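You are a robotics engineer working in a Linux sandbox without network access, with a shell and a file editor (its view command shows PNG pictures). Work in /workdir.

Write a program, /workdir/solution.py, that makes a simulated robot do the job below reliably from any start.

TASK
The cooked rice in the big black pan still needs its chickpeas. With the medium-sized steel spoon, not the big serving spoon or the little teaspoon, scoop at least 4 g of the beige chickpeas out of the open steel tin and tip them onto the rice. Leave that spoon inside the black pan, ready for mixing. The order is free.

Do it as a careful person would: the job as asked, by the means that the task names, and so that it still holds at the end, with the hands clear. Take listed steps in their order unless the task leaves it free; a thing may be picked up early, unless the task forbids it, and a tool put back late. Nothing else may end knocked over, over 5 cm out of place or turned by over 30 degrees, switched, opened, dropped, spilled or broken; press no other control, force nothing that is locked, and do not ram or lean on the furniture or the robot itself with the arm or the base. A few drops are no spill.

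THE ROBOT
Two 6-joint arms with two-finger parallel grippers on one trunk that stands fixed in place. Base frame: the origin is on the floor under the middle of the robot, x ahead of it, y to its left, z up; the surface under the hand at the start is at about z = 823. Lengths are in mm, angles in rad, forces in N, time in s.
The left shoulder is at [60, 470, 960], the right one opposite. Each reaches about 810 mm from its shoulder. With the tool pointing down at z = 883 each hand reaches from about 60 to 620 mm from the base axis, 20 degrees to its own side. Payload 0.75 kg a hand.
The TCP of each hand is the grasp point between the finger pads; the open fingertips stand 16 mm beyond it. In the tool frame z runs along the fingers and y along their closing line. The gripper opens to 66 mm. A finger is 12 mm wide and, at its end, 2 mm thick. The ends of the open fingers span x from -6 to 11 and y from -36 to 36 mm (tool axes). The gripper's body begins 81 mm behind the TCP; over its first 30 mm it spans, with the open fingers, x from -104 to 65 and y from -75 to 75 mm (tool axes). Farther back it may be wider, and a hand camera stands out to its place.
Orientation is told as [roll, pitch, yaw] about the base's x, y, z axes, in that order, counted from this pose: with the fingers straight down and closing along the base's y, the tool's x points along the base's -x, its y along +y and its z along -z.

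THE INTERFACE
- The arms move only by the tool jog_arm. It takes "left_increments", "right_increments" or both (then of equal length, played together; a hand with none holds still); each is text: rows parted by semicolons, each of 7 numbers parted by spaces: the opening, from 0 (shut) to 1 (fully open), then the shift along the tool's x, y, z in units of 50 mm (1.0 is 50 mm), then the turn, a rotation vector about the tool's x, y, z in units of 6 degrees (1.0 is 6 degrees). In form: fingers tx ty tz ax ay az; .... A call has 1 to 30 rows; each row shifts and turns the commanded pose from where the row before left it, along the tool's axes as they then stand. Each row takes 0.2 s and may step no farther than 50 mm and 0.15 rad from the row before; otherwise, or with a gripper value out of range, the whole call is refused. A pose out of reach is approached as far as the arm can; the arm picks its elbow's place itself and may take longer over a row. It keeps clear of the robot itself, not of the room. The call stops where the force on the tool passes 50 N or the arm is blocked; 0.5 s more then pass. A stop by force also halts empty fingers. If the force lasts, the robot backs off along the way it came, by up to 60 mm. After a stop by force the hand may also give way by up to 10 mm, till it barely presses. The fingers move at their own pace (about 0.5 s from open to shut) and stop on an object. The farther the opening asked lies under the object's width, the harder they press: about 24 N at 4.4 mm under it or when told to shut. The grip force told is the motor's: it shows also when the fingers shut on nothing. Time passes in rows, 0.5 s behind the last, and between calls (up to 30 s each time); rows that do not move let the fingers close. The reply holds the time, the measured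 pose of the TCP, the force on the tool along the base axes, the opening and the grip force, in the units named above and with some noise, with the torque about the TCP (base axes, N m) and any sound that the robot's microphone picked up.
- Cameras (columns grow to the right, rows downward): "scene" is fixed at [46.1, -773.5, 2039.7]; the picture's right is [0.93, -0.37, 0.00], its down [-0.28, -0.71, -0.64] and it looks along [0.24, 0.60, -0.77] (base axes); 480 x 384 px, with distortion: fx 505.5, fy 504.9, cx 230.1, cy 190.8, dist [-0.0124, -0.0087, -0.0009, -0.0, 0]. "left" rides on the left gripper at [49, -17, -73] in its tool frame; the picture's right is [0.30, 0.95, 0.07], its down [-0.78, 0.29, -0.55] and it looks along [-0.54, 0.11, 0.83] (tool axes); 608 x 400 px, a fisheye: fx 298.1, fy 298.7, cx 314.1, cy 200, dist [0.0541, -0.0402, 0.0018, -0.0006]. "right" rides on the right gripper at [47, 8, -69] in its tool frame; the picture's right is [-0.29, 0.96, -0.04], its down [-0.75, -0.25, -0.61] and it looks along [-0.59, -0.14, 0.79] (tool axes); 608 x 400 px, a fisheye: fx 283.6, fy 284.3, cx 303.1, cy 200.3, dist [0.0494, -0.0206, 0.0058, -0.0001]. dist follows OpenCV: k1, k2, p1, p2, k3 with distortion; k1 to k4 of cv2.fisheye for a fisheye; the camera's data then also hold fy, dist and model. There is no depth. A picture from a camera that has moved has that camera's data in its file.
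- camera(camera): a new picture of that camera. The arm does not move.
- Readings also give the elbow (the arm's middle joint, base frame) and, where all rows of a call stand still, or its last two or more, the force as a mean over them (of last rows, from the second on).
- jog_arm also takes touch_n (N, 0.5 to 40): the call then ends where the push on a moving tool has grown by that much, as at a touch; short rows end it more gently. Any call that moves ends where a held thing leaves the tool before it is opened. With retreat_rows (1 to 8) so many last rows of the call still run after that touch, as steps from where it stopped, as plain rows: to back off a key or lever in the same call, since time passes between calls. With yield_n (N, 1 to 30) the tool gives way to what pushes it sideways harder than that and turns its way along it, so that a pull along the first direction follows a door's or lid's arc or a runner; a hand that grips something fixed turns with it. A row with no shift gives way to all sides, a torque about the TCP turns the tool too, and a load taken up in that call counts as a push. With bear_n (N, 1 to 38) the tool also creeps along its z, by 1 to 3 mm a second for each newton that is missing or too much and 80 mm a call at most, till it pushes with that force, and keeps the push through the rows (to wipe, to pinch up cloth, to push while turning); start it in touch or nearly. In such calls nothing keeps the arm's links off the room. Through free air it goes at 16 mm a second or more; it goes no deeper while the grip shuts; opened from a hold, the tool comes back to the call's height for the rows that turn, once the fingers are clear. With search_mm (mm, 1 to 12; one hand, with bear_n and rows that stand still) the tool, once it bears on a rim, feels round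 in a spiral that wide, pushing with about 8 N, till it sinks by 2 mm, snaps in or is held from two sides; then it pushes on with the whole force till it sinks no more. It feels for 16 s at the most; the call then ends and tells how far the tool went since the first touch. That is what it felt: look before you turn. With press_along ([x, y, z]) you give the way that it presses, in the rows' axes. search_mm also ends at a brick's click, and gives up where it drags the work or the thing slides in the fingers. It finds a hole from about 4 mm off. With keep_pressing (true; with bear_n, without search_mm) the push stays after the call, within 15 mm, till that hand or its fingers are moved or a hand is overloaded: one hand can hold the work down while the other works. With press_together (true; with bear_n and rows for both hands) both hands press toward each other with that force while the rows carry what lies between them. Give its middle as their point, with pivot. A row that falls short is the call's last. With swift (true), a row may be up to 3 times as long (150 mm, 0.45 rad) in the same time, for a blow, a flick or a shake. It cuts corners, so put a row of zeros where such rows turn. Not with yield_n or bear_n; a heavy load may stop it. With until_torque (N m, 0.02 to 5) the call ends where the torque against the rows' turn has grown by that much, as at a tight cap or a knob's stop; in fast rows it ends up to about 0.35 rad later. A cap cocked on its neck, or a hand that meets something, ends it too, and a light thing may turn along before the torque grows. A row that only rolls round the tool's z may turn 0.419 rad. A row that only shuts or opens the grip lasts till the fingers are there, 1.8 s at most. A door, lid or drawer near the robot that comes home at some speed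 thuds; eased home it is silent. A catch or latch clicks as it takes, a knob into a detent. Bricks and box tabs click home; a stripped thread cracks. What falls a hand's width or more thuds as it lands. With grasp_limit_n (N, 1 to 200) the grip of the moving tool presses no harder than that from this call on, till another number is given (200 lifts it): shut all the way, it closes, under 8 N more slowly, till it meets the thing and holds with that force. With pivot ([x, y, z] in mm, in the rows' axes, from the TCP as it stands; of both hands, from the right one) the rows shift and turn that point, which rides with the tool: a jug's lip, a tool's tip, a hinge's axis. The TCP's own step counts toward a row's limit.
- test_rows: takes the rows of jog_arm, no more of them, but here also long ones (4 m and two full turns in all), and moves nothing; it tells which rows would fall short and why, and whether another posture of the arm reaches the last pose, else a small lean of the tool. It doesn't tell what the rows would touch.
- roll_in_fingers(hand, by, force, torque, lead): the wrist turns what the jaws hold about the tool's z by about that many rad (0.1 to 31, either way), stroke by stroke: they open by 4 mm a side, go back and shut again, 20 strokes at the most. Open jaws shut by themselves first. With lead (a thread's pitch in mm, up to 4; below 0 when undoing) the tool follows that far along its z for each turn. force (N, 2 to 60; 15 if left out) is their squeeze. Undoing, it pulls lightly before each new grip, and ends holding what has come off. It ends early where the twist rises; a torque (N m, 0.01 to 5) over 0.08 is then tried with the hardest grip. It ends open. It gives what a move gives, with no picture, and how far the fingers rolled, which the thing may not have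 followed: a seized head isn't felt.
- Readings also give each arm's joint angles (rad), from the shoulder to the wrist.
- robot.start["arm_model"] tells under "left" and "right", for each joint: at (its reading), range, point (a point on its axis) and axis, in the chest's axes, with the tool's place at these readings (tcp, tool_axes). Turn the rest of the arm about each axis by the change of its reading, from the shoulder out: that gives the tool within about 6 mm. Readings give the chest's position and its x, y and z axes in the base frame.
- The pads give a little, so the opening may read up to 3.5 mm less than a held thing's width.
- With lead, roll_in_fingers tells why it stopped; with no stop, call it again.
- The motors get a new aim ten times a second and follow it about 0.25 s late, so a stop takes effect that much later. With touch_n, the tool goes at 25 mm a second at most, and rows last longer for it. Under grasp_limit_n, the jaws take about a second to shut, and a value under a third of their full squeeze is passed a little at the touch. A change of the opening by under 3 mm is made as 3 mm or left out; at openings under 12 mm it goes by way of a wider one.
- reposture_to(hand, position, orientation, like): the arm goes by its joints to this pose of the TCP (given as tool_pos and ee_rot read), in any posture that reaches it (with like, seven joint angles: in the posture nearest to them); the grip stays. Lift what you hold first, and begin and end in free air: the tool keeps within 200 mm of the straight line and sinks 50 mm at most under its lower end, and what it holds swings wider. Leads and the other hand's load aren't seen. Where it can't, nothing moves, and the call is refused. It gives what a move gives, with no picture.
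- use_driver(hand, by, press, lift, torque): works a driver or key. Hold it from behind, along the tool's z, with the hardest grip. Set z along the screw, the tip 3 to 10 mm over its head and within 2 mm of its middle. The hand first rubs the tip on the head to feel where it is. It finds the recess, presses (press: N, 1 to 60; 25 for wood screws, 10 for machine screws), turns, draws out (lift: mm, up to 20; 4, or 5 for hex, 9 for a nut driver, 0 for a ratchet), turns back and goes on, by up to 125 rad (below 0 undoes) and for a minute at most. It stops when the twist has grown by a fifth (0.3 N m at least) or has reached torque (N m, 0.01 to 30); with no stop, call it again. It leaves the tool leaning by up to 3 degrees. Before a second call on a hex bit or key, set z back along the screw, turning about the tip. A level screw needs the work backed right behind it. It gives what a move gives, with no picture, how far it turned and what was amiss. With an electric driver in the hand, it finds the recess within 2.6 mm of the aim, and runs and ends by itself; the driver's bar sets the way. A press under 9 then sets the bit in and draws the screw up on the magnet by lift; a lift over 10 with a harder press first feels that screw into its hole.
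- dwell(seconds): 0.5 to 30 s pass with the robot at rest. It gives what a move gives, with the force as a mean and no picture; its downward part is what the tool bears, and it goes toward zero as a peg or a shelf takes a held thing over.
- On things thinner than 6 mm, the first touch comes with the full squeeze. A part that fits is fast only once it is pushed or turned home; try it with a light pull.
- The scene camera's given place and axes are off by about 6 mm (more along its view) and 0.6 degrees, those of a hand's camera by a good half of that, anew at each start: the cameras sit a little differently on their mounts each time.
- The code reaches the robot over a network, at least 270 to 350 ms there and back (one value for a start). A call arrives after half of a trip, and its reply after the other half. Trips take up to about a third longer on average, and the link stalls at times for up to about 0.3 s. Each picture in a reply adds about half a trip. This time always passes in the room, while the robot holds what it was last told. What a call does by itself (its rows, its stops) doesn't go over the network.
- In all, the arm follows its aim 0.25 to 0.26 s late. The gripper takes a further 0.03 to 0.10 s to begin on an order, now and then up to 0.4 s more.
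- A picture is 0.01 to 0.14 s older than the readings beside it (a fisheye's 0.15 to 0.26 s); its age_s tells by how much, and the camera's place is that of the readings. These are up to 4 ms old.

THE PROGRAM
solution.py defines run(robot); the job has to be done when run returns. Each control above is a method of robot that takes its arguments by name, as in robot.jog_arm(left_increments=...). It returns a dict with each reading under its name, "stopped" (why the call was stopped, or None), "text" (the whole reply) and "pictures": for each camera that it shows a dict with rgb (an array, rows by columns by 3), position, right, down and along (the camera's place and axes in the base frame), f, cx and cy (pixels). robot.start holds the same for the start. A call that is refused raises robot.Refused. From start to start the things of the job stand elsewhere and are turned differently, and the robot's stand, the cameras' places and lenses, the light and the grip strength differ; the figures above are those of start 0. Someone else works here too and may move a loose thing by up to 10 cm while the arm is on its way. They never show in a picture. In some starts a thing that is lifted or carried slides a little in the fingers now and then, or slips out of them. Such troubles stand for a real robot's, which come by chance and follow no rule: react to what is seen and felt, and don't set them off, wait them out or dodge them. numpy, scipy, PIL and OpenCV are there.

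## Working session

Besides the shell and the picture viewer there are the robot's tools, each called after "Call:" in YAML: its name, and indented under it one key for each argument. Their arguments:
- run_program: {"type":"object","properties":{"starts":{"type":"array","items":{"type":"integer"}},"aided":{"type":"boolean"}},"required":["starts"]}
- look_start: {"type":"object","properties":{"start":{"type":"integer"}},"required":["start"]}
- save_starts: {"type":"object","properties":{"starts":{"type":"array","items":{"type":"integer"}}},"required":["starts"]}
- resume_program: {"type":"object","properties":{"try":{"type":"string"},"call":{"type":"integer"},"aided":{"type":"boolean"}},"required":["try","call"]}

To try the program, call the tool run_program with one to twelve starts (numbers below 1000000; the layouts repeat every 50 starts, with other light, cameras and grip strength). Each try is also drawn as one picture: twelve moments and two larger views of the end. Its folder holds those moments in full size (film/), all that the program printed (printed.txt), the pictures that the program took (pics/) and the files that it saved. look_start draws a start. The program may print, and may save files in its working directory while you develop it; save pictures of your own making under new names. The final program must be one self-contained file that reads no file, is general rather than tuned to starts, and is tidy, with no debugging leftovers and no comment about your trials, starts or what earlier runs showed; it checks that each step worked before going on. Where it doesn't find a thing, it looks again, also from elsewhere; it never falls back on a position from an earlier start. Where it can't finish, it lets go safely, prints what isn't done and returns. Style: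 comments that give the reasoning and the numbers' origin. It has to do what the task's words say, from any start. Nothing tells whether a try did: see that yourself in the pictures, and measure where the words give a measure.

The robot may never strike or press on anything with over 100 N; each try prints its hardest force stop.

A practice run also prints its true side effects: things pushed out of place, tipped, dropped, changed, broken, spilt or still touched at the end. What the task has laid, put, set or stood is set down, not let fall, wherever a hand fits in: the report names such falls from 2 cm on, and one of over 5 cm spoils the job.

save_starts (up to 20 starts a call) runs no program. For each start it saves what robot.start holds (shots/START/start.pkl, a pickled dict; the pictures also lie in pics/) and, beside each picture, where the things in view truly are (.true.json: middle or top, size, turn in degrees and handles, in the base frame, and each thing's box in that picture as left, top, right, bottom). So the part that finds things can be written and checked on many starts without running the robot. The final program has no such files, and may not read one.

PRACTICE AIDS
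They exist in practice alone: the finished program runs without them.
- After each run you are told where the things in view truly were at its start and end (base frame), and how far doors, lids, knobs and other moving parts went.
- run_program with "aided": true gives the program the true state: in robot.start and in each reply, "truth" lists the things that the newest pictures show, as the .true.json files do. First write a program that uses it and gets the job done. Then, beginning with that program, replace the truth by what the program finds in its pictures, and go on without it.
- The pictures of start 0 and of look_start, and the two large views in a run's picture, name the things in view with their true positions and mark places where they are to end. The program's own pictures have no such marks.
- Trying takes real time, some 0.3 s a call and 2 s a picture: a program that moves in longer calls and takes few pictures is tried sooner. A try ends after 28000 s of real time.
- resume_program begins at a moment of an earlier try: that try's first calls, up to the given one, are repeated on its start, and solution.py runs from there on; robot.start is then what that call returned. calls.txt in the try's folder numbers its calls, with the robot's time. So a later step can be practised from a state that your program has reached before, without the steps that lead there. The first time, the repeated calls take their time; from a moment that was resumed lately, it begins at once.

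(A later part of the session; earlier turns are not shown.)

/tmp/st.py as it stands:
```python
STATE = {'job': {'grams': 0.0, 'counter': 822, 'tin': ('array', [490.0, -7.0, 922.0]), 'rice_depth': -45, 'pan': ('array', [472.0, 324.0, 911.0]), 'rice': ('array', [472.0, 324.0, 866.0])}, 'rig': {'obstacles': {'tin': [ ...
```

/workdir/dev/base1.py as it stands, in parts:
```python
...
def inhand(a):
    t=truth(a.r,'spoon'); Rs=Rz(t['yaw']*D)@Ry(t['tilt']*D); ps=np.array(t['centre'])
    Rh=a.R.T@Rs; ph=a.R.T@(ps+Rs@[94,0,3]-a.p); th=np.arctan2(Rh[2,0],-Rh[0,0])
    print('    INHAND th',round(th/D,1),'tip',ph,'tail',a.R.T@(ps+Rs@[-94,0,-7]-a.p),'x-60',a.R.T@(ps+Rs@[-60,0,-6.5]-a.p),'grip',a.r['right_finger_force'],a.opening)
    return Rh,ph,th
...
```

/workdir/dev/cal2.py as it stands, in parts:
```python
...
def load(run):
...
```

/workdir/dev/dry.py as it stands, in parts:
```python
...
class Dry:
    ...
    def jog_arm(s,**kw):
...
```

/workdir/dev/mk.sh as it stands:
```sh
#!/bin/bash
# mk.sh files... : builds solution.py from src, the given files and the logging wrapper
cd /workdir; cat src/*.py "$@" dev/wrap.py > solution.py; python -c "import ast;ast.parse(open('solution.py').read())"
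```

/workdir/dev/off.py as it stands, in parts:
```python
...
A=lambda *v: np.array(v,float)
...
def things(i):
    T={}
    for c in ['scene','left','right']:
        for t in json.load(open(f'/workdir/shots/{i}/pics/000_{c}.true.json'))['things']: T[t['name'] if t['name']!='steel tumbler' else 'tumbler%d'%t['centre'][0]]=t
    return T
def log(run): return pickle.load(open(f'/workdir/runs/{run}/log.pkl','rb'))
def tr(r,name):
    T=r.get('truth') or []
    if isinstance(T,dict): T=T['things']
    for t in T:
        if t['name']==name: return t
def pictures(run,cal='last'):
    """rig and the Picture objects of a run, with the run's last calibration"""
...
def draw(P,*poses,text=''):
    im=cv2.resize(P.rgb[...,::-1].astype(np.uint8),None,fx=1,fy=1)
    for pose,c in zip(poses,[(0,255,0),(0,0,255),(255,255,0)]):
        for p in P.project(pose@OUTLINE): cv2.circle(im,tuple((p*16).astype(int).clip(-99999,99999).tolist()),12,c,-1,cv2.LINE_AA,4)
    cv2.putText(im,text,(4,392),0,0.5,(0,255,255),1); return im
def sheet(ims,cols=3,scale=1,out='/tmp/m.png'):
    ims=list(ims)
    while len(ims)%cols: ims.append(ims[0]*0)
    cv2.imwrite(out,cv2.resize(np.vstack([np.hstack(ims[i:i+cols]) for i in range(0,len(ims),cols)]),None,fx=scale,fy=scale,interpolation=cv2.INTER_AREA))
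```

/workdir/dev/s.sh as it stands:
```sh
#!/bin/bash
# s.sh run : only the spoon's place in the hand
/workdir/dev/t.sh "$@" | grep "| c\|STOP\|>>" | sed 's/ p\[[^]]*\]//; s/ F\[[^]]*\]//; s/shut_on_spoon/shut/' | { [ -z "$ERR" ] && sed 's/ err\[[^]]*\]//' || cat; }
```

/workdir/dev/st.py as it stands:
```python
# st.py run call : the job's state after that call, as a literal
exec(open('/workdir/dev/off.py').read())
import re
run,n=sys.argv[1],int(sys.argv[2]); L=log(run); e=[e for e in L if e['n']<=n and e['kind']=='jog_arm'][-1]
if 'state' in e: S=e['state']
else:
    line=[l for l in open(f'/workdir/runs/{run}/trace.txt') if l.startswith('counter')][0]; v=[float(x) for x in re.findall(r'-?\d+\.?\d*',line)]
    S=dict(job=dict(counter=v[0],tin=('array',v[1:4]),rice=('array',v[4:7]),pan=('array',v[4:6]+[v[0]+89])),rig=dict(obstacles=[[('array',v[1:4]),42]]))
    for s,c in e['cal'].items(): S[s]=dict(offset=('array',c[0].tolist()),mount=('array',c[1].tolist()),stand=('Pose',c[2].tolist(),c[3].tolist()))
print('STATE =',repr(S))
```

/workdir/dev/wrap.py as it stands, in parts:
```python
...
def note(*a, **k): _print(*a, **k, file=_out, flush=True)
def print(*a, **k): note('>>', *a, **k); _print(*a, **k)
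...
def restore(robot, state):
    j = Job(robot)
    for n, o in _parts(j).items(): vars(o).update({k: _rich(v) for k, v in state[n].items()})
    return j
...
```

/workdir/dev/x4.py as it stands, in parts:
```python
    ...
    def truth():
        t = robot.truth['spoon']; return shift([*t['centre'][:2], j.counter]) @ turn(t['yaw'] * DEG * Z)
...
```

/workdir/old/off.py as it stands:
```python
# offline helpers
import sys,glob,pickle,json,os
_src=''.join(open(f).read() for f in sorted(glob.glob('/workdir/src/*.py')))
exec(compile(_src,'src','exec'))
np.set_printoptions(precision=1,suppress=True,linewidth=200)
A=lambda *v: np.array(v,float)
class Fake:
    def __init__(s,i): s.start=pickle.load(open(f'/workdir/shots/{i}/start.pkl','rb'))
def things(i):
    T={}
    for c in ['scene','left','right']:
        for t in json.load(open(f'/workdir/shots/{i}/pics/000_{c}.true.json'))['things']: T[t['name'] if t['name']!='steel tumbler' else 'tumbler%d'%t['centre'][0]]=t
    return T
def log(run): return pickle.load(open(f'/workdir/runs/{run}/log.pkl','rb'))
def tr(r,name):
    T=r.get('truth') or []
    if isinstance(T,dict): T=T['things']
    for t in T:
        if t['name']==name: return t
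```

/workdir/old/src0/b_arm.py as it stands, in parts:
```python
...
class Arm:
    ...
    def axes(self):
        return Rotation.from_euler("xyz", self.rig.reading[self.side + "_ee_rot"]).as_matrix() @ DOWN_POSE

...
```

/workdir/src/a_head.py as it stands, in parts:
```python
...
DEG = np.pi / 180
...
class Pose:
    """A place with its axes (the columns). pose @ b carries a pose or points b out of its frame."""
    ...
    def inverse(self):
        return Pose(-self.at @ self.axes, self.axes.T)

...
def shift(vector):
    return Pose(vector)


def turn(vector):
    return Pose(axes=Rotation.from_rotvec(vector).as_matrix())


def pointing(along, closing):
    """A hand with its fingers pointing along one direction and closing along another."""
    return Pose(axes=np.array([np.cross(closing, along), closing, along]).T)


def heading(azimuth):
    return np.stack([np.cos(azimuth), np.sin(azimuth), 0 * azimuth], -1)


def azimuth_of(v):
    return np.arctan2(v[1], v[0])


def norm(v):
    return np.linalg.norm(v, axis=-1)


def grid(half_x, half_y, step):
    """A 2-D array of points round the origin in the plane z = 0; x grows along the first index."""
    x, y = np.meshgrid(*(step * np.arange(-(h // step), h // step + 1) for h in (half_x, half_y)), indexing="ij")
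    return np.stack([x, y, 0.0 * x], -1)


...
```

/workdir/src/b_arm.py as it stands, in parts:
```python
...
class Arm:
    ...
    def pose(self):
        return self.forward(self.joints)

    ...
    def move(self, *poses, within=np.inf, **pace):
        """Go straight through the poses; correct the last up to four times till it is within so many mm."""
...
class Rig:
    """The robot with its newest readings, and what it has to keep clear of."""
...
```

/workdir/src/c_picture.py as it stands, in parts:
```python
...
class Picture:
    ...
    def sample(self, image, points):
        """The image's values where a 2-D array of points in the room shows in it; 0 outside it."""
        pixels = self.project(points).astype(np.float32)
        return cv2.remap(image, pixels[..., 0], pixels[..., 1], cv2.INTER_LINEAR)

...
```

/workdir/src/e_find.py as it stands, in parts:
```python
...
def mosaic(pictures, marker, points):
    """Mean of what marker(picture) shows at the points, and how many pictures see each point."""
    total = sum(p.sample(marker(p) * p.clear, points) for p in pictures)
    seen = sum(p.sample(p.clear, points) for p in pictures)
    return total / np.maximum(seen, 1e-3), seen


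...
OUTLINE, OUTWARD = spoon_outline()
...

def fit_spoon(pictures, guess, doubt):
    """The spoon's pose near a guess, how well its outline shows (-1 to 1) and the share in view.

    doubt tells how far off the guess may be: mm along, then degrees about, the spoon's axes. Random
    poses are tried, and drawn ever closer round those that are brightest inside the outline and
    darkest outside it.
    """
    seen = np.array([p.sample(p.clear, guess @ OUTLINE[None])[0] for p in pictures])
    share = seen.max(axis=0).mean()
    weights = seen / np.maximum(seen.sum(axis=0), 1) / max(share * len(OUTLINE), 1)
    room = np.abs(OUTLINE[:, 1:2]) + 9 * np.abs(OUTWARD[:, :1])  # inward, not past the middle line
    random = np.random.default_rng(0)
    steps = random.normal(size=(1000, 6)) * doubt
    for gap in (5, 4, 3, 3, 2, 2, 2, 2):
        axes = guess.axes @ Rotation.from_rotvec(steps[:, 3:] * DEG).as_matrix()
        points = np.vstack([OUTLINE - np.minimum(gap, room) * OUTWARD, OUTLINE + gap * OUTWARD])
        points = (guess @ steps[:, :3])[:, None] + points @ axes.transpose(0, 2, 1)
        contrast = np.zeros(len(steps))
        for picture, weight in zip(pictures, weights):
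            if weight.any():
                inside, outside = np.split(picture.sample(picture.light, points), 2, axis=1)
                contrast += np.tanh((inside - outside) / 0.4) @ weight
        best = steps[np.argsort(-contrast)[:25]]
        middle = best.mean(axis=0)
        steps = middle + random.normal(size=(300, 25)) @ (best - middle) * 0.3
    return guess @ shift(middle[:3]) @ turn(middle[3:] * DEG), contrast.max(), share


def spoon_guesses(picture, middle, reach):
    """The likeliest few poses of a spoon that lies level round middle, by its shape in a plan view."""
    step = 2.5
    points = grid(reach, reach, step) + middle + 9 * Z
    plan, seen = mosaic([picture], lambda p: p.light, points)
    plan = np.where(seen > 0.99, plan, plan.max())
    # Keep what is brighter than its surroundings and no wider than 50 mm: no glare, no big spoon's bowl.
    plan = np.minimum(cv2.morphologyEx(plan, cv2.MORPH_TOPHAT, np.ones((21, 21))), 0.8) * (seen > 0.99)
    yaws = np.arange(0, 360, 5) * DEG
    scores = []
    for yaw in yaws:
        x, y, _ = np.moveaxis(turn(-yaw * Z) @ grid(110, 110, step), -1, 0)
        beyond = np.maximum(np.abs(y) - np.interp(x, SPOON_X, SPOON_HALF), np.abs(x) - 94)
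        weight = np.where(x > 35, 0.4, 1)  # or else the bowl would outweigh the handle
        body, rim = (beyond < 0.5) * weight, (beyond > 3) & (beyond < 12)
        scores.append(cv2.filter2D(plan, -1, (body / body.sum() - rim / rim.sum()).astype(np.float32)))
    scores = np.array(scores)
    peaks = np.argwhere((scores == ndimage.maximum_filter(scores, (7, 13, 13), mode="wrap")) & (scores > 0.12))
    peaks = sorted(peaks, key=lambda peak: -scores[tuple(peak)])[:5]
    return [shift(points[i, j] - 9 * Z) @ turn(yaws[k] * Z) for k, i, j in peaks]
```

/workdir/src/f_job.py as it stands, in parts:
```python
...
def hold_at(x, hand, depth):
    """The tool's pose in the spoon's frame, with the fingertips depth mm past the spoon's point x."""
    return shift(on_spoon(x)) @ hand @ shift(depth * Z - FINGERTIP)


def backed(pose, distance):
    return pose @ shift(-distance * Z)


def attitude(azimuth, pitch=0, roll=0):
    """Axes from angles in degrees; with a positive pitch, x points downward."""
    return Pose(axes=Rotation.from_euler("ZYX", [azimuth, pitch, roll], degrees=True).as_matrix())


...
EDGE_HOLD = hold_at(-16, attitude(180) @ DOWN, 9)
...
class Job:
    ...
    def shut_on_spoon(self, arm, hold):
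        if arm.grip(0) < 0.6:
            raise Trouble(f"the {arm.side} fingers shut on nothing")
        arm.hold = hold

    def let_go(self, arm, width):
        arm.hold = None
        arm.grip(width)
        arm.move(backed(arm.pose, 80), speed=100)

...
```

View /tmp/m.png

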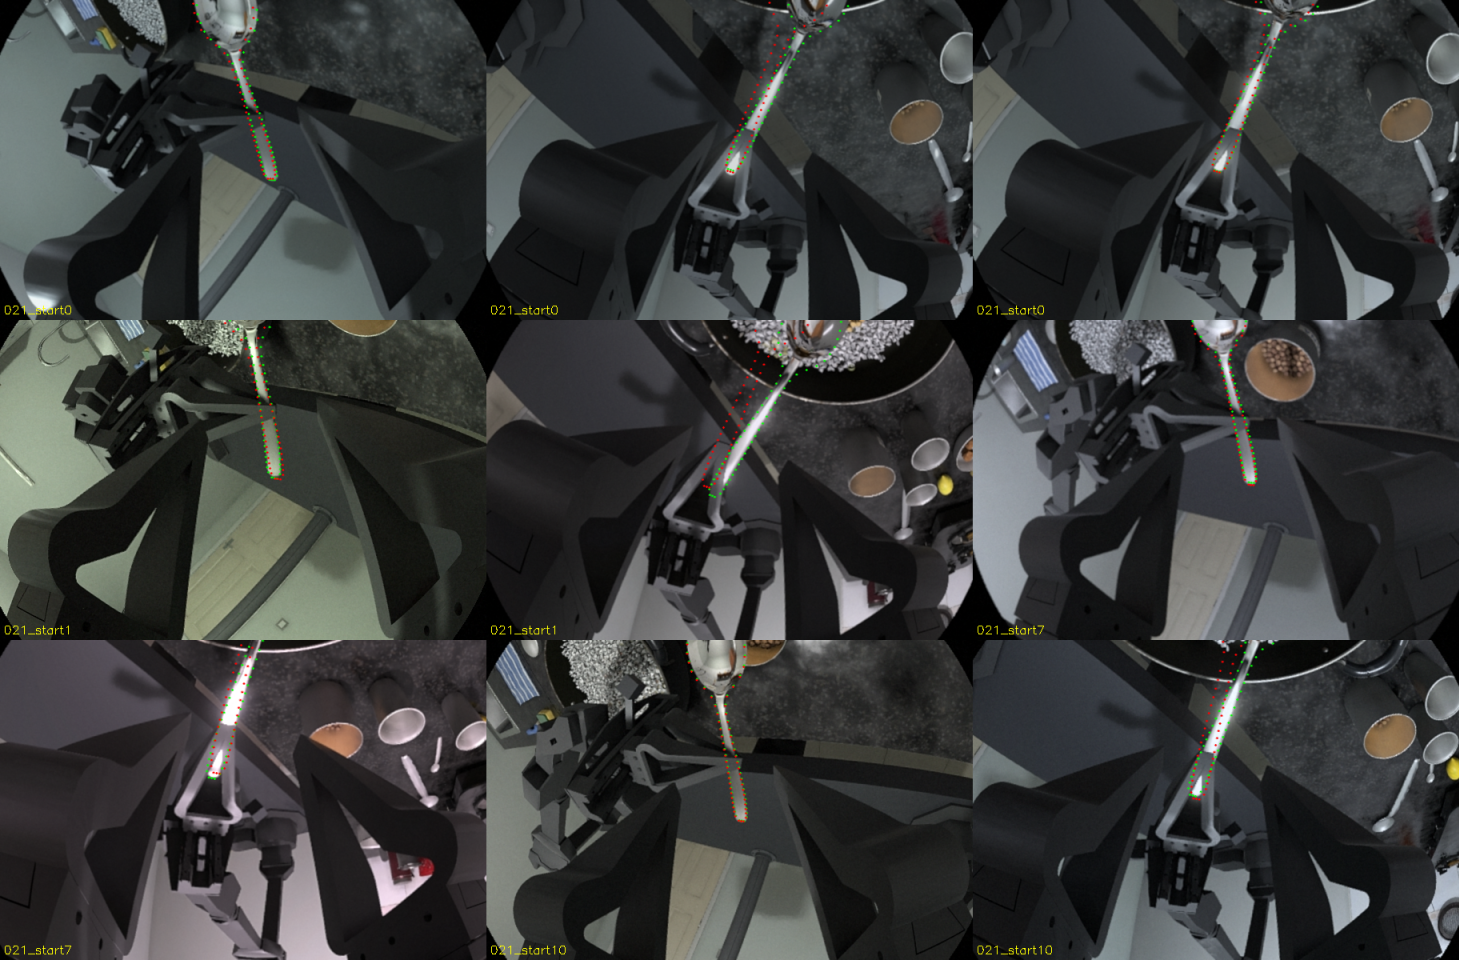

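```bash
cd /workdir && cat > dev/inhand.py <<'E'
# inhand.py run... : the spoon in the right hand's pen grip, frame shift removed
exec(open('/workdir/dev/off.py').read())
for run in sys.argv[1:]:
    L=log(run); rig=Rig(type('F',(),dict(start=L[0]['r'])))
    for e in L:
        for k,v in e.get('cal',{}).items(): a=getattr(rig,k); a.offset,a.mount,a.stand=v[0],v[1],Pose(*v[2:])
    T0=things(int(run.split('start')[1])%50); s0=[e for e in L if 'state' in e and 'tin' in e['state']['job']][0]['state']
    d=A(*s0['job']['tin'][1])-50*Z-T0['chickpea tin']['centre']; print(run,'shift',d)
    for e in L:
        t=tr(e['r'],'spoon')
        if e['kind']!='jog_arm' or not t or not t.get('handles') or e['r']['right_opening']>3 or e['side']!='right' and 'let_go/grip' not in e['tag']: continue
        rig.reading=e['r']; P=rig.right.pose; c=P.inverse@(d+t['centre']); h=P.inverse@(d+t['handles'][0])
        print(f"#{e['n']} {e['tag'][-12:]:12} op{e['r']['right_opening']} h{h} yaw{np.degrees(np.arctan2((c-h)[0],(c-h)[2])):.0f} g{np.round(-10*P.axes[2]).astype(int)}")
E
python dev/inhand.py 021_start{1,7,10}
```

```text
021_start1 shift [-5.5  5.   2. ]
#74 n_spoon/grip op1.7 h[ 3.3 -1.1 41.6] yaw3 g[4 9 1]
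#75 /let_go/grip op1.4 h[ 4.2  0.7 41.9] yaw4 g[4 9 1]
#79 /scoop/swing op1.4 h[ 4.2 -0.8 41.6] yaw5 g[0 7 7]
#80 k/scoop/move op1.4 h[ 4.5 -0.  41.7] yaw5 g[0 6 8]
#83 k/scoop/move op1.4 h[ 4.4  0.4 40.6] yaw4 g[0 4 9]
#85 k/scoop/move op1.4 h[ 8.   0.6 38.3] yaw5 g[0 8 6]
#86 k/scoop/move op1.4 h[12.4 -0.7 38.2] yaw3 g[ 0 10 -1]
#87 k/scoop/move op1.7 h[12.2 -0.5 38.3] yaw5 g[ 0 10 -2]
#88 rk/pour/move op1.7 h[14.9 -0.9 39.6] yaw4 g[ 0 10 -2]
#91 rk/pour/move op0.0 h[16.5 -3.9 38.6] yaw7 g[7 4 6]
#92 rk/pour/move op0.0 h[19.2 -3.9 39.2] yaw8 g[0 9 4]
#94 s_left/swing op0.0 h[20.1 -3.5 40.1] yaw6 g[ 0 10  3]
021_start7 shift [-1.  -1.5  0. ]
#72 n_spoon/grip op1.8 h[ 2.  -2.1 35.2] yaw-1 g[ 1 10  1]
#73 /let_go/grip op1.6 h[ 2.3 -0.8 35.4] yaw-0 g[ 1 10  1]
#78 /scoop/swing op1.6 h[ 1.9  0.4 35.5] yaw1 g[0 7 7]
#79 k/scoop/move op1.6 h[ 2.2 -0.8 35.6] yaw-1 g[0 6 8]
#82 k/scoop/move op1.6 h[ 1.3  0.6 35.8] yaw-0 g[0 4 9]
#84 k/scoop/move op1.6 h[ 2.2  0.3 35.6] yaw-2 g[0 8 6]
#85 k/scoop/move op1.6 h[ 2.7 -0.6 36.8] yaw-0 g[ 0 10 -1]
#86 k/scoop/move op1.6 h[ 3.1 -0.6 36.5] yaw0 g[ 0 10 -2]
#87 rk/pour/move op1.6 h[ 1.2 -1.6 35.9] yaw-1 g[ 0 10 -2]
#90 rk/pour/move op1.6 h[ 4.   1.8 34.8] yaw3 g[7 4 6]
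#91 rk/pour/move op1.6 h[ 4.3  0.  34.9] yaw6 g[0 9 4]
#93 s_left/swing op1.6 h[ 4.1  0.  35.3] yaw5 g[ 0 10  3]
021_start10 shift [-1.5  2.5 -1. ]
#71 pick_up/move op0.0 h[-116.6   -2.2  142.7] yaw92 g[ 0  0 10]
#106 n_spoon/grip op1.8 h[ 1.7 -1.4 35.9] yaw1 g[ 1 10  1]
#107 /let_go/grip op1.7 h[ 1.7 -0.4 36.1] yaw2 g[ 1 10  1]
#112 /scoop/swing op1.5 h[ 2.9 -0.9 41.3] yaw1 g[0 7 7]
#113 k/scoop/move op1.5 h[ 3.2 -0.3 40.2] yaw1 g[0 6 8]
#116 k/scoop/move op1.5 h[ 2.8 -1.7 39.5] yaw2 g[0 4 9]
#118 k/scoop/move op1.5 h[ 3.3  0.  39.9] yaw3 g[0 8 6]
#119 k/scoop/move op1.5 h[ 3.1  0.1 40.8] yaw4 g[ 0 10 -1]
#120 k/scoop/move op1.5 h[ 2.9  0.4 40.9] yaw5 g[ 0 10 -2]
#121 rk/pour/move op1.5 h[ 4.7  0.  42.3] yaw4 g[ 0 10 -2]
#124 rk/pour/move op1.5 h[ 6.1 -1.3 44.7] yaw8 g[7 4 6]
#125 rk/pour/move op1.5 h[ 8.9 -1.4 45.7] yaw7 g[0 9 4]
#127 s_left/swing op1.5 h[ 8.7 -2.  45.1] yaw7 g[ 0 10  3]
```

```bash
cd /workdir && python dev/st.py 021_start1 99 > /tmp/st.py
cat > dev/x5.py <<'E'

def run(robot):
    j = restore(robot, STATE); R, L = j.right, j.left; d = j.dev_shift = np.array([-5.5, 5, 2])
    R.move(backed(R.pose, 80))
    def h(arm): return arm.pose.inverse @ (d + robot.truth['spoon']['handles'][0])
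    def st(): 
        v = h(R); return f"{R.opening} {v[0]:.0f},{v[2]:.0f}"
    def retrue(arm):
        t = robot.truth['spoon']; S = arm.spoon; dy = (t['yaw'] - azimuth_of(S.x) / DEG) * 0.94; hh = S.inverse @ (d + t['handles'][0])
        arm.hold = (S @ shift([hh[0], hh[1], 0]) @ attitude(dy) @ shift(26.5 * X)).inverse @ arm.pose; return dy
    M = shift([440, 60, j.counter + 215]) @ attitude(35, 20)
    for x, side, yaw, force in TRIALS:
        retrue(L); L.move(M @ L.hold); retrue(L)
        hold = hold_at(x, attitude(0, -4) @ attitude(yaw) @ pointing(X, -Z), 0) @ shift(-side * X); out = [(x, side, yaw, force)]
        R.width = 30; R.move(backed(L.spoon @ hold, 70)); R.move(L.spoon @ hold, within=1.5, speed=80)
        j.rig.robot._r.jog_arm(right_increments='0 0 0 0 0 0 0', grasp_limit_n=force); j.shut_on_spoon(R, hold); j.let_go(L, 44); home = L.pose
        L.move(shift([0, 200, 0]) @ home); out.append(st()); S = R.spoon
        for dd, a in [([0, -60, 0], (0, 40)), ([0, -60, -30], (0, -20)), ([30, -120, 20], (-15, -20)), ([0, 0, 0], (0, 0)), ([0, -100, 0], (-10, 35)), ([0, 0, 0], (0, 0))]:
            R.move(shift(dd) @ S @ attitude(*a) @ R.hold, speed=60, spin=0.3); out.append(st())
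        out.append(f"yaw {retrue(R):.0f}"); note('>>', *out, sep=' | ')
        L.move(home); L.move(R.spoon @ EDGE_HOLD, within=2); j.shut_on_spoon(L, EDGE_HOLD); j.let_go(R, 30)
TRIALS = [(-46, 0, 0, 200), (-46, -3, 0, 200), (-46, 0, 0, 9), (-62, 0, 0, 200), (-62, -3, 0, 200), (-46, 2, 0, 200), (-46, 2, 0, 9)] * 2
E
dev/mk.sh /tmp/st.py dev/x5.py
```

```text
(no output)
```

Call:
resume_program:
  try: "021_start1"
  call: 99
  aided: true

```text
start 1: the program ran to its end; ended at 242 s after 2 calls; force stops 0; side effects: dessert spoon is still touched; picture: runs/026_start1/film.png
truly, at the start (base frame, mm): spoon middle [291.0, -346.0, 829.0], turned 103.0 degrees; chickpea tin middle [404.0, -180.0, 871.0], turned 93.0 degrees; black cooking pan middle [442.0, 124.0, 877.0], turned -37.0 degrees; steel tumbler middle [523.0, -165.0, 867.0], turned -97.0 degrees; steel tumbler middle [516.0, -286.0, 867.0], turned -58.0 degrees
truly, at the end (base frame, mm): spoon middle [328.0, 94.0, 1019.0], turned 41.0 degrees; chickpea tin middle [411.0, -186.0, 871.0], turned 85.0 degrees; black cooking pan middle [442.0, 124.0, 877.0], turned -37.0 degrees; steel tumbler middle [523.0, -165.0, 867.0], turned -97.0 degrees; top left drawer unit drawer middle [467.0, 215.0, 692.0], slid to 0.0 (shut 0.0, open 475.0); chickpea tin lid middle [492.0, 388.0, 828.0], turned -140.0 degrees
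truly, parts that move: rice cooker heat dial turns from 210 (shut) to 0 (open) degrees: 210 at the start, 210 to 210 on the way, 210 at the end; blender speed dial turns from 0 (shut) to 120 (open) degrees: 0 at the start, 0 to 0 on the way, 0 at the end; top left drawer unit drawer slides from 0 (shut) to 475 (open) mm: 0 at the start, 0 to 0 on the way, 0 at the end
CRASH Trouble('a move of the left arm is out of reach')
```

```bash
cd /workdir && grep ">>\|CRASH\|Error\|Trouble" runs/026_start1/trace.txt
```

```text
CRASH Traceback (most recent call last):
    raise Trouble(f"a move of the {self.side} arm is out of reach")
<run_path>.Trouble: a move of the left arm is out of reach
```

```bash
cd /workdir && python - <<'E'
p='dev/x5.py'; s=open(p).read()
s=s.replace("M = shift([440, 60, j.counter + 215]) @ attitude(35, 20)","M = shift([345, 110, j.counter + 195]) @ attitude(35, 20)")
s=s.replace("L.move(shift([0, 200, 0]) @ home)","L.move(shift([-20, 200, 0]) @ home)").replace("for dd, a in [([0, -60, 0], (0, 40)), ([0, -60, -30], (0, -20)), ([30, -120, 20], (-15, -20)), ([0, 0, 0], (0, 0)), ([0, -100, 0], (-10, 35)), ([0, 0, 0], (0, 0))]","for dd, a in [([40, -160, 0], (-10, 30)), ([40, -160, -10], (-15, -20)), ([60, -40, 20], (-15, -20)), ([0, 0, 0], (0, 0)), ([40, -160, 0], (-10, 30)), ([0, 0, 0], (0, 0))]")
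open(p,'w').write(s)
E
dev/mk.sh /tmp/st.py dev/x5.py
```

```text
(no output)
```

Call:
resume_program:
  try: "021_start1"
  call: 99
  aided: true

```text
start 1: the program ran to its end; ended at 882 s after 259 calls; force stops 0; side effects: none; picture: runs/027_start1/film.png
truly, at the start (base frame, mm): spoon middle [291.0, -346.0, 829.0], turned 103.0 degrees; chickpea tin middle [404.0, -180.0, 871.0], turned 93.0 degrees; black cooking pan middle [442.0, 124.0, 877.0], turned -37.0 degrees; steel tumbler middle [523.0, -165.0, 867.0], turned -97.0 degrees; steel tumbler middle [516.0, -286.0, 867.0], turned -58.0 degrees
truly, at the end (base frame, mm): spoon middle [332.0, -115.0, 829.0], turned 19.0 degrees; chickpea tin middle [411.0, -186.0, 871.0], turned 85.0 degrees; black cooking pan middle [442.0, 124.0, 877.0], turned -37.0 degrees; steel tumbler middle [523.0, -165.0, 867.0], turned -97.0 degrees; steel tumbler middle [516.0, -286.0, 867.0], turned -58.0 degrees; sponge middle [300.0, 588.0, 837.0]; lump of jaggery middle [673.0, -254.0, 838.0], turned -46.0 degrees
truly, parts that move: rice cooker heat dial turns from 210 (shut) to 0 (open) degrees: 210 at the start, 210 to 210 on the way, 210 at the end
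CRASH Trouble('the right arm stopped: stopped in row 16 (right hand): the held thing left the tool; the commanded pose is now the measured one')
```

```bash
cd /workdir && grep ">>\|CRASH\|Error\|Trouble" runs/027_start1/trace.txt
```

```text
>> | (-46, 0, 0, 200) | 1.7 2,36 | 1.4 3,40 | 1.4 2,39 | 1.4 3,40 | 1.4 4,41 | 1.4 3,38 | 1.4 3,40 | yaw 0
>> | (-46, -3, 0, 200) | 1.7 -0,36 | 1.4 -0,36 | 1.4 -1,37 | 1.4 -2,40 | 1.4 -0,40 | 1.4 -1,39 | 1.4 -0,40 | yaw 3
>> | (-46, 0, 0, 9) | 1.9 5,35 | 1.9 5,38 | 1.9 3,37 | 1.9 4,39 | 1.9 4,38 | 1.9 4,38 | 1.9 5,38 | yaw -0
>> | (-62, 0, 0, 200) | 1.4 4,52 | 1.4 8,50 | 1.4 10,47 | 1.4 11,48 | 1.4 12,48 | 1.2 16,45 | 1.2 16,46 | yaw -5
>> | (-62, -3, 0, 200) | 1.7 1,53 | 1.7 -0,52 | 1.7 -0,52 | 1.7 -0,53 | 1.7 0,53 | 1.7 -0,52 | 1.7 0,53 | yaw -1
>> | (-46, 2, 0, 200) | 1.4 5,37 | 1.4 4,37 | 1.7 4,36 | 1.7 5,38 | 1.7 4,37 | 1.4 5,37 | 1.4 7,42 | yaw -5
>> | (-46, 2, 0, 9) | 2.2 5,35 | 2.2 5,34 | 2.2 4,34 | 2.2 6,36 | 2.2 6,36 | 2.2 7,37 | 1.9 8,40 | yaw -3
>> | (-46, 0, 0, 200) | 1.7 2,35 | 1.7 1,34 | 1.7 0,34 | 1.7 0,35 | 1.7 1,35 | 1.7 1,34 | 1.7 1,35 | yaw 5
>> | (-46, -3, 0, 200) | 1.7 0,37 | 1.7 -1,35 | 1.7 -1,36 | 1.7 -1,37 | 1.4 -1,37 | 1.4 -2,36 | 1.4 -1,37 | yaw 5
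>> | (-46, 0, 0, 9) | 2.2 4,37 | 1.9 3,41 | 1.9 3,40 | 1.9 4,41 | 1.9 3,42 | 1.9 3,41 | 1.9 3,42 | yaw -1
>> | (-62, 0, 0, 200) | 1.4 4,52 | 1.4 2,51 | 1.4 3,51 | 1.4 4,52 | 1.4 4,52 | 1.4 3,51 | 1.4 7,51 | yaw -2
>> | (-62, -3, 0, 200) | 1.4 0,52 | 1.4 0,51 | 1.4 -1,52 | 1.4 0,53 | 1.4 1,53 | 1.4 4,49 | 1.4 3,50 | yaw -3
CRASH Traceback (most recent call last):
    raise Trouble(f"the {self.side} arm stopped: {reply['stopped'] or 'out of reach'}")
<run_path>.Trouble: the right arm stopped: stopped in row 16 (right hand): the held thing left the tool; the commanded pose is now the measured one
```

```bash
cd /workdir && dev/s.sh 027_start1 250 | cut -c1-120; sed -i 's/^TRIALS.*/TRIALS = [(-46, -3, 0, 200), (-46, -5, 0, 200), (-54, -3, 0, 200), (-46, -4, 0, 200), (-54, -5, 0, 200)] * 2 + [(-46, -7, 0, 200), (-46, -8, 0, 200)] * 3/' dev/x5.py; dev/mk.sh /tmp/st.py dev/x5.py
```

```text
(no output)
```

Call:
resume_program:
  try: "021_start1"
  call: 99
  aided: true

```text
start 1: the program ran to its end; ended at 1034 s after 323 calls; force stops 0; side effects: dessert spoon is still touched; picture: runs/028_start1/film.png
truly, at the start (base frame, mm): spoon middle [291.0, -346.0, 829.0], turned 103.0 degrees; chickpea tin middle [404.0, -180.0, 871.0], turned 93.0 degrees; black cooking pan middle [442.0, 124.0, 877.0], turned -37.0 degrees; steel tumbler middle [523.0, -165.0, 867.0], turned -97.0 degrees; steel tumbler middle [516.0, -286.0, 867.0], turned -58.0 degrees
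truly, at the end (base frame, mm): spoon middle [351.0, 104.0, 1024.0], turned 34.0 degrees; chickpea tin middle [411.0, -186.0, 871.0], turned 85.0 degrees; black cooking pan middle [442.0, 124.0, 877.0], turned -37.0 degrees; steel tumbler middle [523.0, -165.0, 867.0], turned -97.0 degrees; rice cooker heat dial middle [739.0, 113.0, 873.0], turned to 210.0 degrees (shut 210.0, open 0.0)
truly, parts that move: rice cooker heat dial turns from 210 (shut) to 0 (open) degrees: 210 at the start, 210 to 210 on the way, 210 at the end
```

```bash
cd /workdir && grep ">>\|CRASH\|Error\|Trouble" runs/028_start1/trace.txt
```

```text
>> | (-46, -3, 0, 200) | 1.7 1,36 | 1.7 -1,35 | 1.7 -1,35 | 1.7 -1,37 | 1.7 -0,36 | 1.4 1,40 | 1.4 2,43 | yaw -0
>> | (-46, -5, 0, 200) | 1.7 -2,35 | 1.4 -5,35 | 1.4 -6,35 | 1.4 -4,36 | 1.4 -4,36 | 1.4 -5,35 | 0.2 -8,36 | yaw 0
>> | (-54, -3, 0, 200) | 1.4 -0,43 | 1.4 -2,42 | 1.4 -2,43 | 1.4 -2,44 | 1.4 2,47 | 1.4 2,46 | 1.4 2,46 | yaw 0
>> | (-46, -4, 0, 200) | 1.7 -1,36 | 1.7 -2,34 | 1.7 -3,35 | 1.4 -3,37 | 1.4 -4,36 | 1.4 -5,35 | 1.4 -4,36 | yaw -2
>> | (-54, -5, 0, 200) | 1.4 -2,43 | 1.4 -2,43 | 1.4 -4,42 | 1.4 -6,43 | 1.4 -5,43 | 1.4 -4,43 | 1.2 -8,44 | yaw 6
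>> | (-46, -3, 0, 200) | 1.4 1,36 | 1.4 -0,35 | 1.4 -1,35 | 1.7 -1,37 | 1.4 -0,36 | 1.4 0,36 | 1.4 1,37 | yaw 4
>> | (-46, -5, 0, 200) | 1.7 -3,35 | 1.7 -3,34 | 1.7 -5,34 | 1.7 -4,35 | 1.7 -3,36 | 1.4 -5,36 | 1.4 -4,35 | yaw -1
>> | (-54, -3, 0, 200) | 1.4 1,43 | 1.4 1,42 | 1.4 -0,42 | 1.4 0,43 | 1.4 -0,42 | 1.4 -0,45 | 1.4 15,47 | yaw -10
>> | (-46, -4, 0, 200) | 1.7 -1,36 | 1.7 -1,35 | 1.4 -2,40 | 1.4 -2,45 | 1.4 -4,47 | 1.4 -5,45 | 1.4 -5,46 | yaw 6
>> | (-54, -5, 0, 200) | 1.4 -3,43 | 0.0 -10,41 | 0.0 -11,42 | 0.0 -11,43 | 0.0 -10,43 | 0.0 -11,41 | 0.0 -10,42 | yaw 3
>> | (-46, -7, 0, 200) | 1.4 -5,36 | 1.4 -5,34 | 1.4 -5,35 | 1.4 -6,35 | 1.4 -6,35 | 1.4 -5,34 | 1.4 -4,36 | yaw -0
>> | (-46, -8, 0, 200) | 1.4 -5,36 | 1.4 -6,35 | 1.4 -6,35 | 1.4 -5,36 | 1.4 -5,36 | 0.2 -9,36 | 0.2 -8,37 | yaw 0
>> | (-46, -7, 0, 200) | 1.4 -5,36 | 1.4 -5,35 | 1.4 -6,35 | 1.4 -5,36 | 0.0 -8,36 | 0.0 -9,36 | 0.0 -8,36 | yaw -0
>> | (-46, -8, 0, 200) | 1.0 -6,37 | 0.7 -7,36 | 0.7 -8,37 | 0.7 -7,37 | 0.7 -6,37 | 0.7 -7,36 | 0.7 -7,37 | yaw 0
>> | (-46, -7, 0, 200) | 1.7 -3,37 | 1.7 -3,36 | 1.4 -6,36 | 1.4 -5,38 | 0.0 -8,36 | 0.0 -8,36 | 0.0 -8,37 | yaw -1
>> | (-46, -8, 0, 200) | 0.5 -7,35 | 0.5 -8,34 | 0.5 -9,33 | 0.5 -8,34 | 0.5 -7,35 | 0.2 -8,33 | 0.2 -7,35 | yaw -0
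```

```bash
cd /workdir && cat > /tmp/v.py <<'E'
exec(open('/workdir/dev/off.py').read())
ims=[]
for s in (0,1,7):
    rig,Ps=pictures(f'021_start{s}')
    W=[p for p in Ps if p.tag=='work/look'][-1]
    ims+=[draw(p,text=f'{s} {p.n}') for p in [W]+Ps[-2:]]
sheet(ims,3,0.85)
E
python /tmp/v.py
```

```text
(no output)
```

View /tmp/m.png

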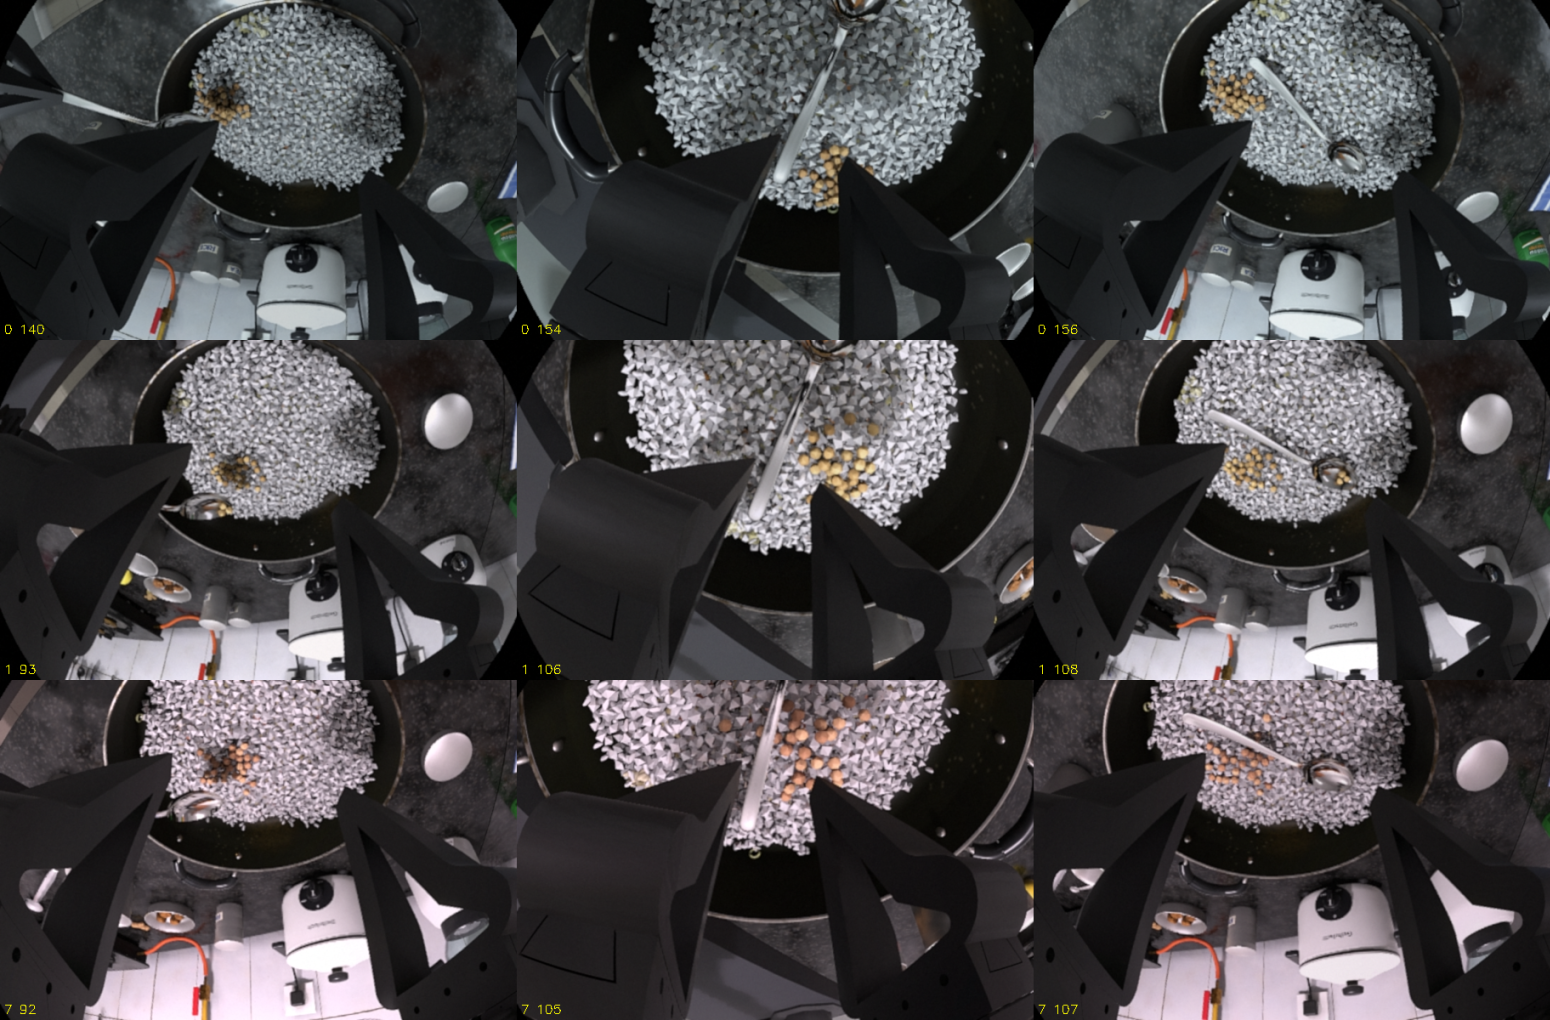

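```bash
cd /workdir && cat > /tmp/v.py <<'E'
exec(open('/workdir/dev/off.py').read())
ims=[]
for s in (0,1,7,10):
    rig,Ps=pictures(f'021_start{s}'); P=Ps[-1]; st=[e for e in log(f'021_start{s}') if 'state' in e][-1]['state']; rice=A(*st['job']['rice'][1])
    pts=grid(160,160,1)+rice+5*Z
    m1=-0.25*np.log(cv2.cornerMinEigenVal(P.light,5)+1e-5)
    m2=cv2.morphologyEx(P.light,cv2.MORPH_OPEN,np.ones((7,7)))
    old=[p for p in Ps if p.tag=='work/look'][-1]
    hp=lambda p: (lambda a: cv2.GaussianBlur(a,(0,0),0.8)-cv2.GaussianBlur(a,(0,0),4))(p.sample(p.light,pts-5*Z))
    a,b=hp(P),hp(old); G=lambda x: cv2.GaussianBlur(x,(0,0),2.5); m3=1-2*G(a*b)/(G(a*a)+G(b*b)+1e-5)
    n=lambda a: cv2.cvtColor(np.clip((a-np.percentile(a,12))/(np.percentile(a,99)-np.percentile(a,12))*255,0,255).astype(np.uint8),cv2.COLOR_GRAY2BGR)
    ims+=[P.sample(P.rgb,pts)[...,::-1].astype(np.uint8),n(P.sample(m1,pts)),n(P.sample(m1+0.5*cv2.GaussianBlur(P.light,(0,0),2),pts)),n(m3)]
    print(np.percentile(P.sample(m1,pts)[80:240,80:240],[10,50,90,99]))
sheet(ims,4,0.8)
E
python /tmp/v.py
```

```text
[0.7 1.  1.3 2.2]
[0.8 1.  1.3 2.2]
[0.7 1.  1.4 2.3]
[0.7 1.  1.3 2.1]
```

View /tmp/m.png

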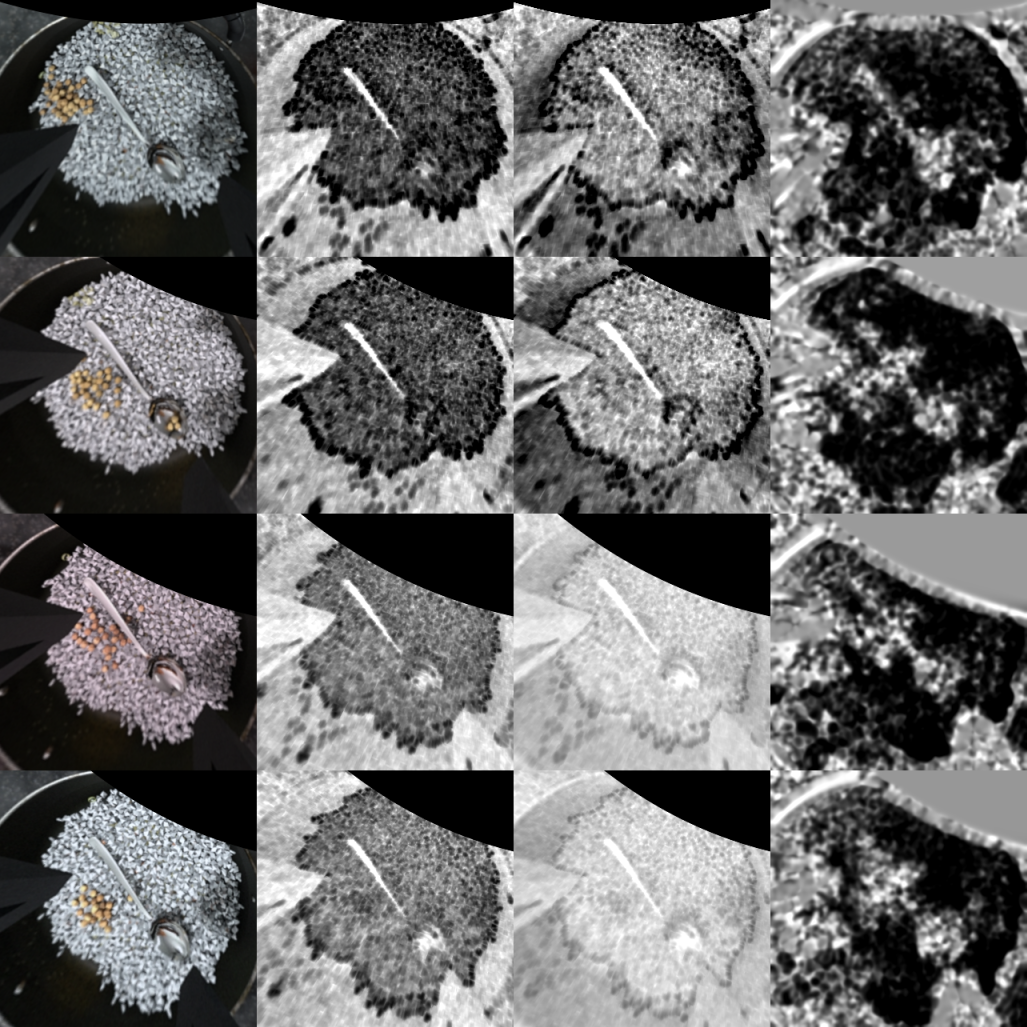

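```bash
cd /workdir && python - <<'E'
p='src/e_find.py'; s=open(p).read()
a=s.index('def fit_spoon'); b=s.index('def spoon_guesses')
s=s[:a]+'''def brightness(picture):
    """On the dark counter, steel stands out by its brightness."""
    return picture.light


def sleekness(picture):
    """On the white rice, steel stands out by having no corners; brightness sets it off from the pan."""
    return 0.5 * picture.light - 0.25 * np.log(cv2.cornerMinEigenVal(picture.light, 5) + 1e-4)


def fit_spoon(pictures, marker, guess, doubt):
    """The spoon's pose near a guess, and how well its outline shows there (-1 to 1).

    doubt tells how far off the guess may be: mm along, then degrees about, the spoon's axes. Random
    poses are tried, and drawn ever closer round those where the marker is highest inside the outline
    and lowest outside it.
    """
    seen = np.array([p.sample(p.clear, guess @ OUTLINE[None])[0] for p in pictures])
    views = [(p, marker(p), weight) for p, weight in zip(pictures, seen / np.maximum(seen.sum(axis=0), 1)) if weight.any()]
    room = np.abs(OUTLINE[:, 1:2]) + 9 * np.abs(OUTWARD[:, :1])  # inward, not past the middle line
    random = np.random.default_rng(0)
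    steps = random.normal(size=(1000, 6)) * doubt
    for gap in (5, 4, 3, 3, 2, 2, 2, 2):
        axes = guess.axes @ Rotation.from_rotvec(steps[:, 3:] * DEG).as_matrix()
        points = np.vstack([OUTLINE - np.minimum(gap, room) * OUTWARD, OUTLINE + gap * OUTWARD])
        points = (guess @ steps[:, :3])[:, None] + points @ axes.transpose(0, 2, 1)
        contrast = np.zeros((len(steps), len(OUTLINE)))
        for picture, image, weight in views:
            inside, outside = np.split(picture.sample(image, points), 2, axis=1)
            contrast += np.tanh((inside - outside) / SCALE) * weight
        best = np.argsort(-contrast.sum(axis=1))[:25]
        middle = steps[best].mean(axis=0)
        steps = middle + random.normal(size=(300, 25)) @ (steps[best] - middle) * 0.3
    return guess @ shift(middle[:3]) @ turn(middle[3:] * DEG), contrast[best[0]], seen.max(axis=0)


SCALE = 0.4


'''+s[b:]
s=s.replace("def spoon_guesses(picture, middle, reach):","def spoon_guesses(picture, marker, middle, reach):").replace("mosaic([picture], lambda p: p.light, points)","mosaic([picture], marker, points)")
open(p,'w').write(s)
E
cat > dev/sc.py <<'E'
# scores of true and false spoon fits on the counter
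exec(open('/workdir/dev/off.py').read())
SCALE=float(sys.argv[1]); out=[]
for run in sorted(os.listdir('/workdir/runs')):
    if run[:3] not in ('016','021'): continue
    rig,Ps=pictures(run); txt=open(f'/workdir/runs/{run}/trace.txt').read(); z=float(txt.split('counter ')[1].split()[0])
    sets=[[p for p in Ps if 'survey' in p.tag and p.tool.z[2]<-0.8]]; S=[p for p in Ps if 'search' in p.tag]; sets+=[S[i:i+5] for i in range(0,len(S),5)]
    for k,S in enumerate(sets):
        t=S[-1].truth['spoon']
        for p in S[-5:]:
            for g in spoon_guesses(p,brightness,A(440,-260,z),300):
                pose,c,seen=fit_spoon(S,brightness,g,(6,3,0,0,0,3))
                out.append((run,k,norm(pose.at[:2]-t['centre'][:2]),pose.x@heading(t['yaw']*DEG),c,seen))
pickle.dump(out,open(f'/tmp/sc{SCALE}.pkl','wb'))
E
export OMP_NUM_THREADS=1; (python dev/sc.py 0.4 & python dev/sc.py 0.2; wait); cat > /tmp/sc2.py <<'E'
exec(open('/workdir/dev/off.py').read())
x=OUTLINE[:,0]
for sc in (0.4,0.2):
    out=pickle.load(open(f'/tmp/sc{sc}.pkl','rb')); print(sc)
    for name,f in dict(mean=lambda c:c.mean(),min2=lambda c:min(c[x>35].mean(),c[x<=35].mean()),bowl=lambda c:(c[x>35].mean()+c[x<=35].mean())/2,min3=lambda c:min(c[x>35].mean(),c[(x<=35)&(x>-35)].mean(),c[x<=-35].mean())).items():
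        keys=sorted({o[:2] for o in out})
        T=[max([f(o[4]) for o in out if o[:2]==k and o[2]<15 and o[3]>0.9],default=0) for k in keys]
        F=[max([f(o[4]) for o in out if o[:2]==k and not(o[2]<25 and o[3]>0.9)],default=0) for k in keys]
        print(' ',name,'true',(np.sort(T)[:7]*100).astype(int),'false',(np.sort(F)[-7:]*100).astype(int))
E
python /tmp/sc2.py
```

```text
0.4
  mean true [50 51 72 77 81 81 82] false [52 53 53 53 54 55 56]
  min2 true [31 39 45 55 55 57 58] false [37 38 40 40 41 41 46]
  bowl true [47 49 62 72 74 75 76] false [43 43 43 44 44 45 47]
  min3 true [31 39 39 55 55 57 58] false [35 35 35 35 35 36 37]
0.2
  mean true [56 58 78 85 86 86 87] false [62 62 63 63 63 64 64]
  min2 true [43 48 52 63 64 66 68] false [49 49 49 50 50 53 54]
  bowl true [55 55 69 81 81 81 82] false [53 54 54 55 57 57 57]
  min3 true [43 45 49 63 64 66 68] false [44 44 45 47 49 49 49]
```

```bash
cd /workdir && cat > /tmp/v.py <<'E'
exec(open('/workdir/dev/off.py').read())
rig,Ps=pictures('021_start21')
S=[p for p in Ps if p.n>55 and p.n<68]
ims=[]
for g in (shift([268,-288,829])@attitude(-4),shift([592,-460,829])@attitude(-95),shift([598,-412,829])@attitude(85)):
  for doubt in ((6,3,0,0,0,3),(6,3,2,0,0,3),(6,3,2,0,2,3),(6,3,2,8,2,3)):
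    pose,c,seen=fit_spoon(S,brightness,g,doubt); print(pose.at,Rotation.from_matrix(pose.axes).as_euler('ZYX',True),c.mean().round(2))
E
python /tmp/v.py; grep -h "^counter" runs/0{16,21}*/trace.txt | cut -c1-12 | tr '\n' ' '; python - <<'E'
exec(open('/workdir/dev/off.py').read())
print([(things(i)['spoon']['centre'][2]-9,things(i)['chickpea tin']['foot_top_z'][0],things(i)['spoon']['tilt']) for i in (0,1,10,21,25,7)])
E
```

```text
[ 269.3 -287.9  829. ] [-6.5  0.   0. ] 0.51
[ 270.6 -288.7  823. ] [-6.4  0.   0. ] 0.68
[ 270.9 -288.5  822.8] [-5.9 -2.7  0. ] 0.7
[ 271.2 -286.2  823.6] [-4.1 -6.1 13. ] 0.77
[ 589.8 -459.7  829. ] [-103.    0.    0.] 0.55
[ 589.8 -459.7  829. ] [-103.    0.    0.] 0.55
[ 592.  -459.8  826.2] [-100.4    3.1   -0.1] 0.55
[ 594.8 -462.8  827.8] [-98.7   1.7  17.7] 0.61
[ 592.9 -411.7  829. ] [93.7  0.   0. ] 0.55
[ 593.6 -412.9  828.2] [93.8  0.   0. ] 0.55
[ 595.7 -410.1  825.7] [89.6  5.4  0.2] 0.58
[ 604.9 -415.8  825.2] [ 83.7   2.4 -29.8] 0.58
counter 822  counter 823  counter 814  counter 828  counter 826  counter 818  counter 822  counter 823  counter 813  counter 829  counter 827  counter 819  [(823.0, 823.0, 0), (820.0, 821.0, 0), (814.0, 814.0, 0), (828.0, 829.0, 5), (826.0, 826.0, 0), (818.0, 819.0, 0)]
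```

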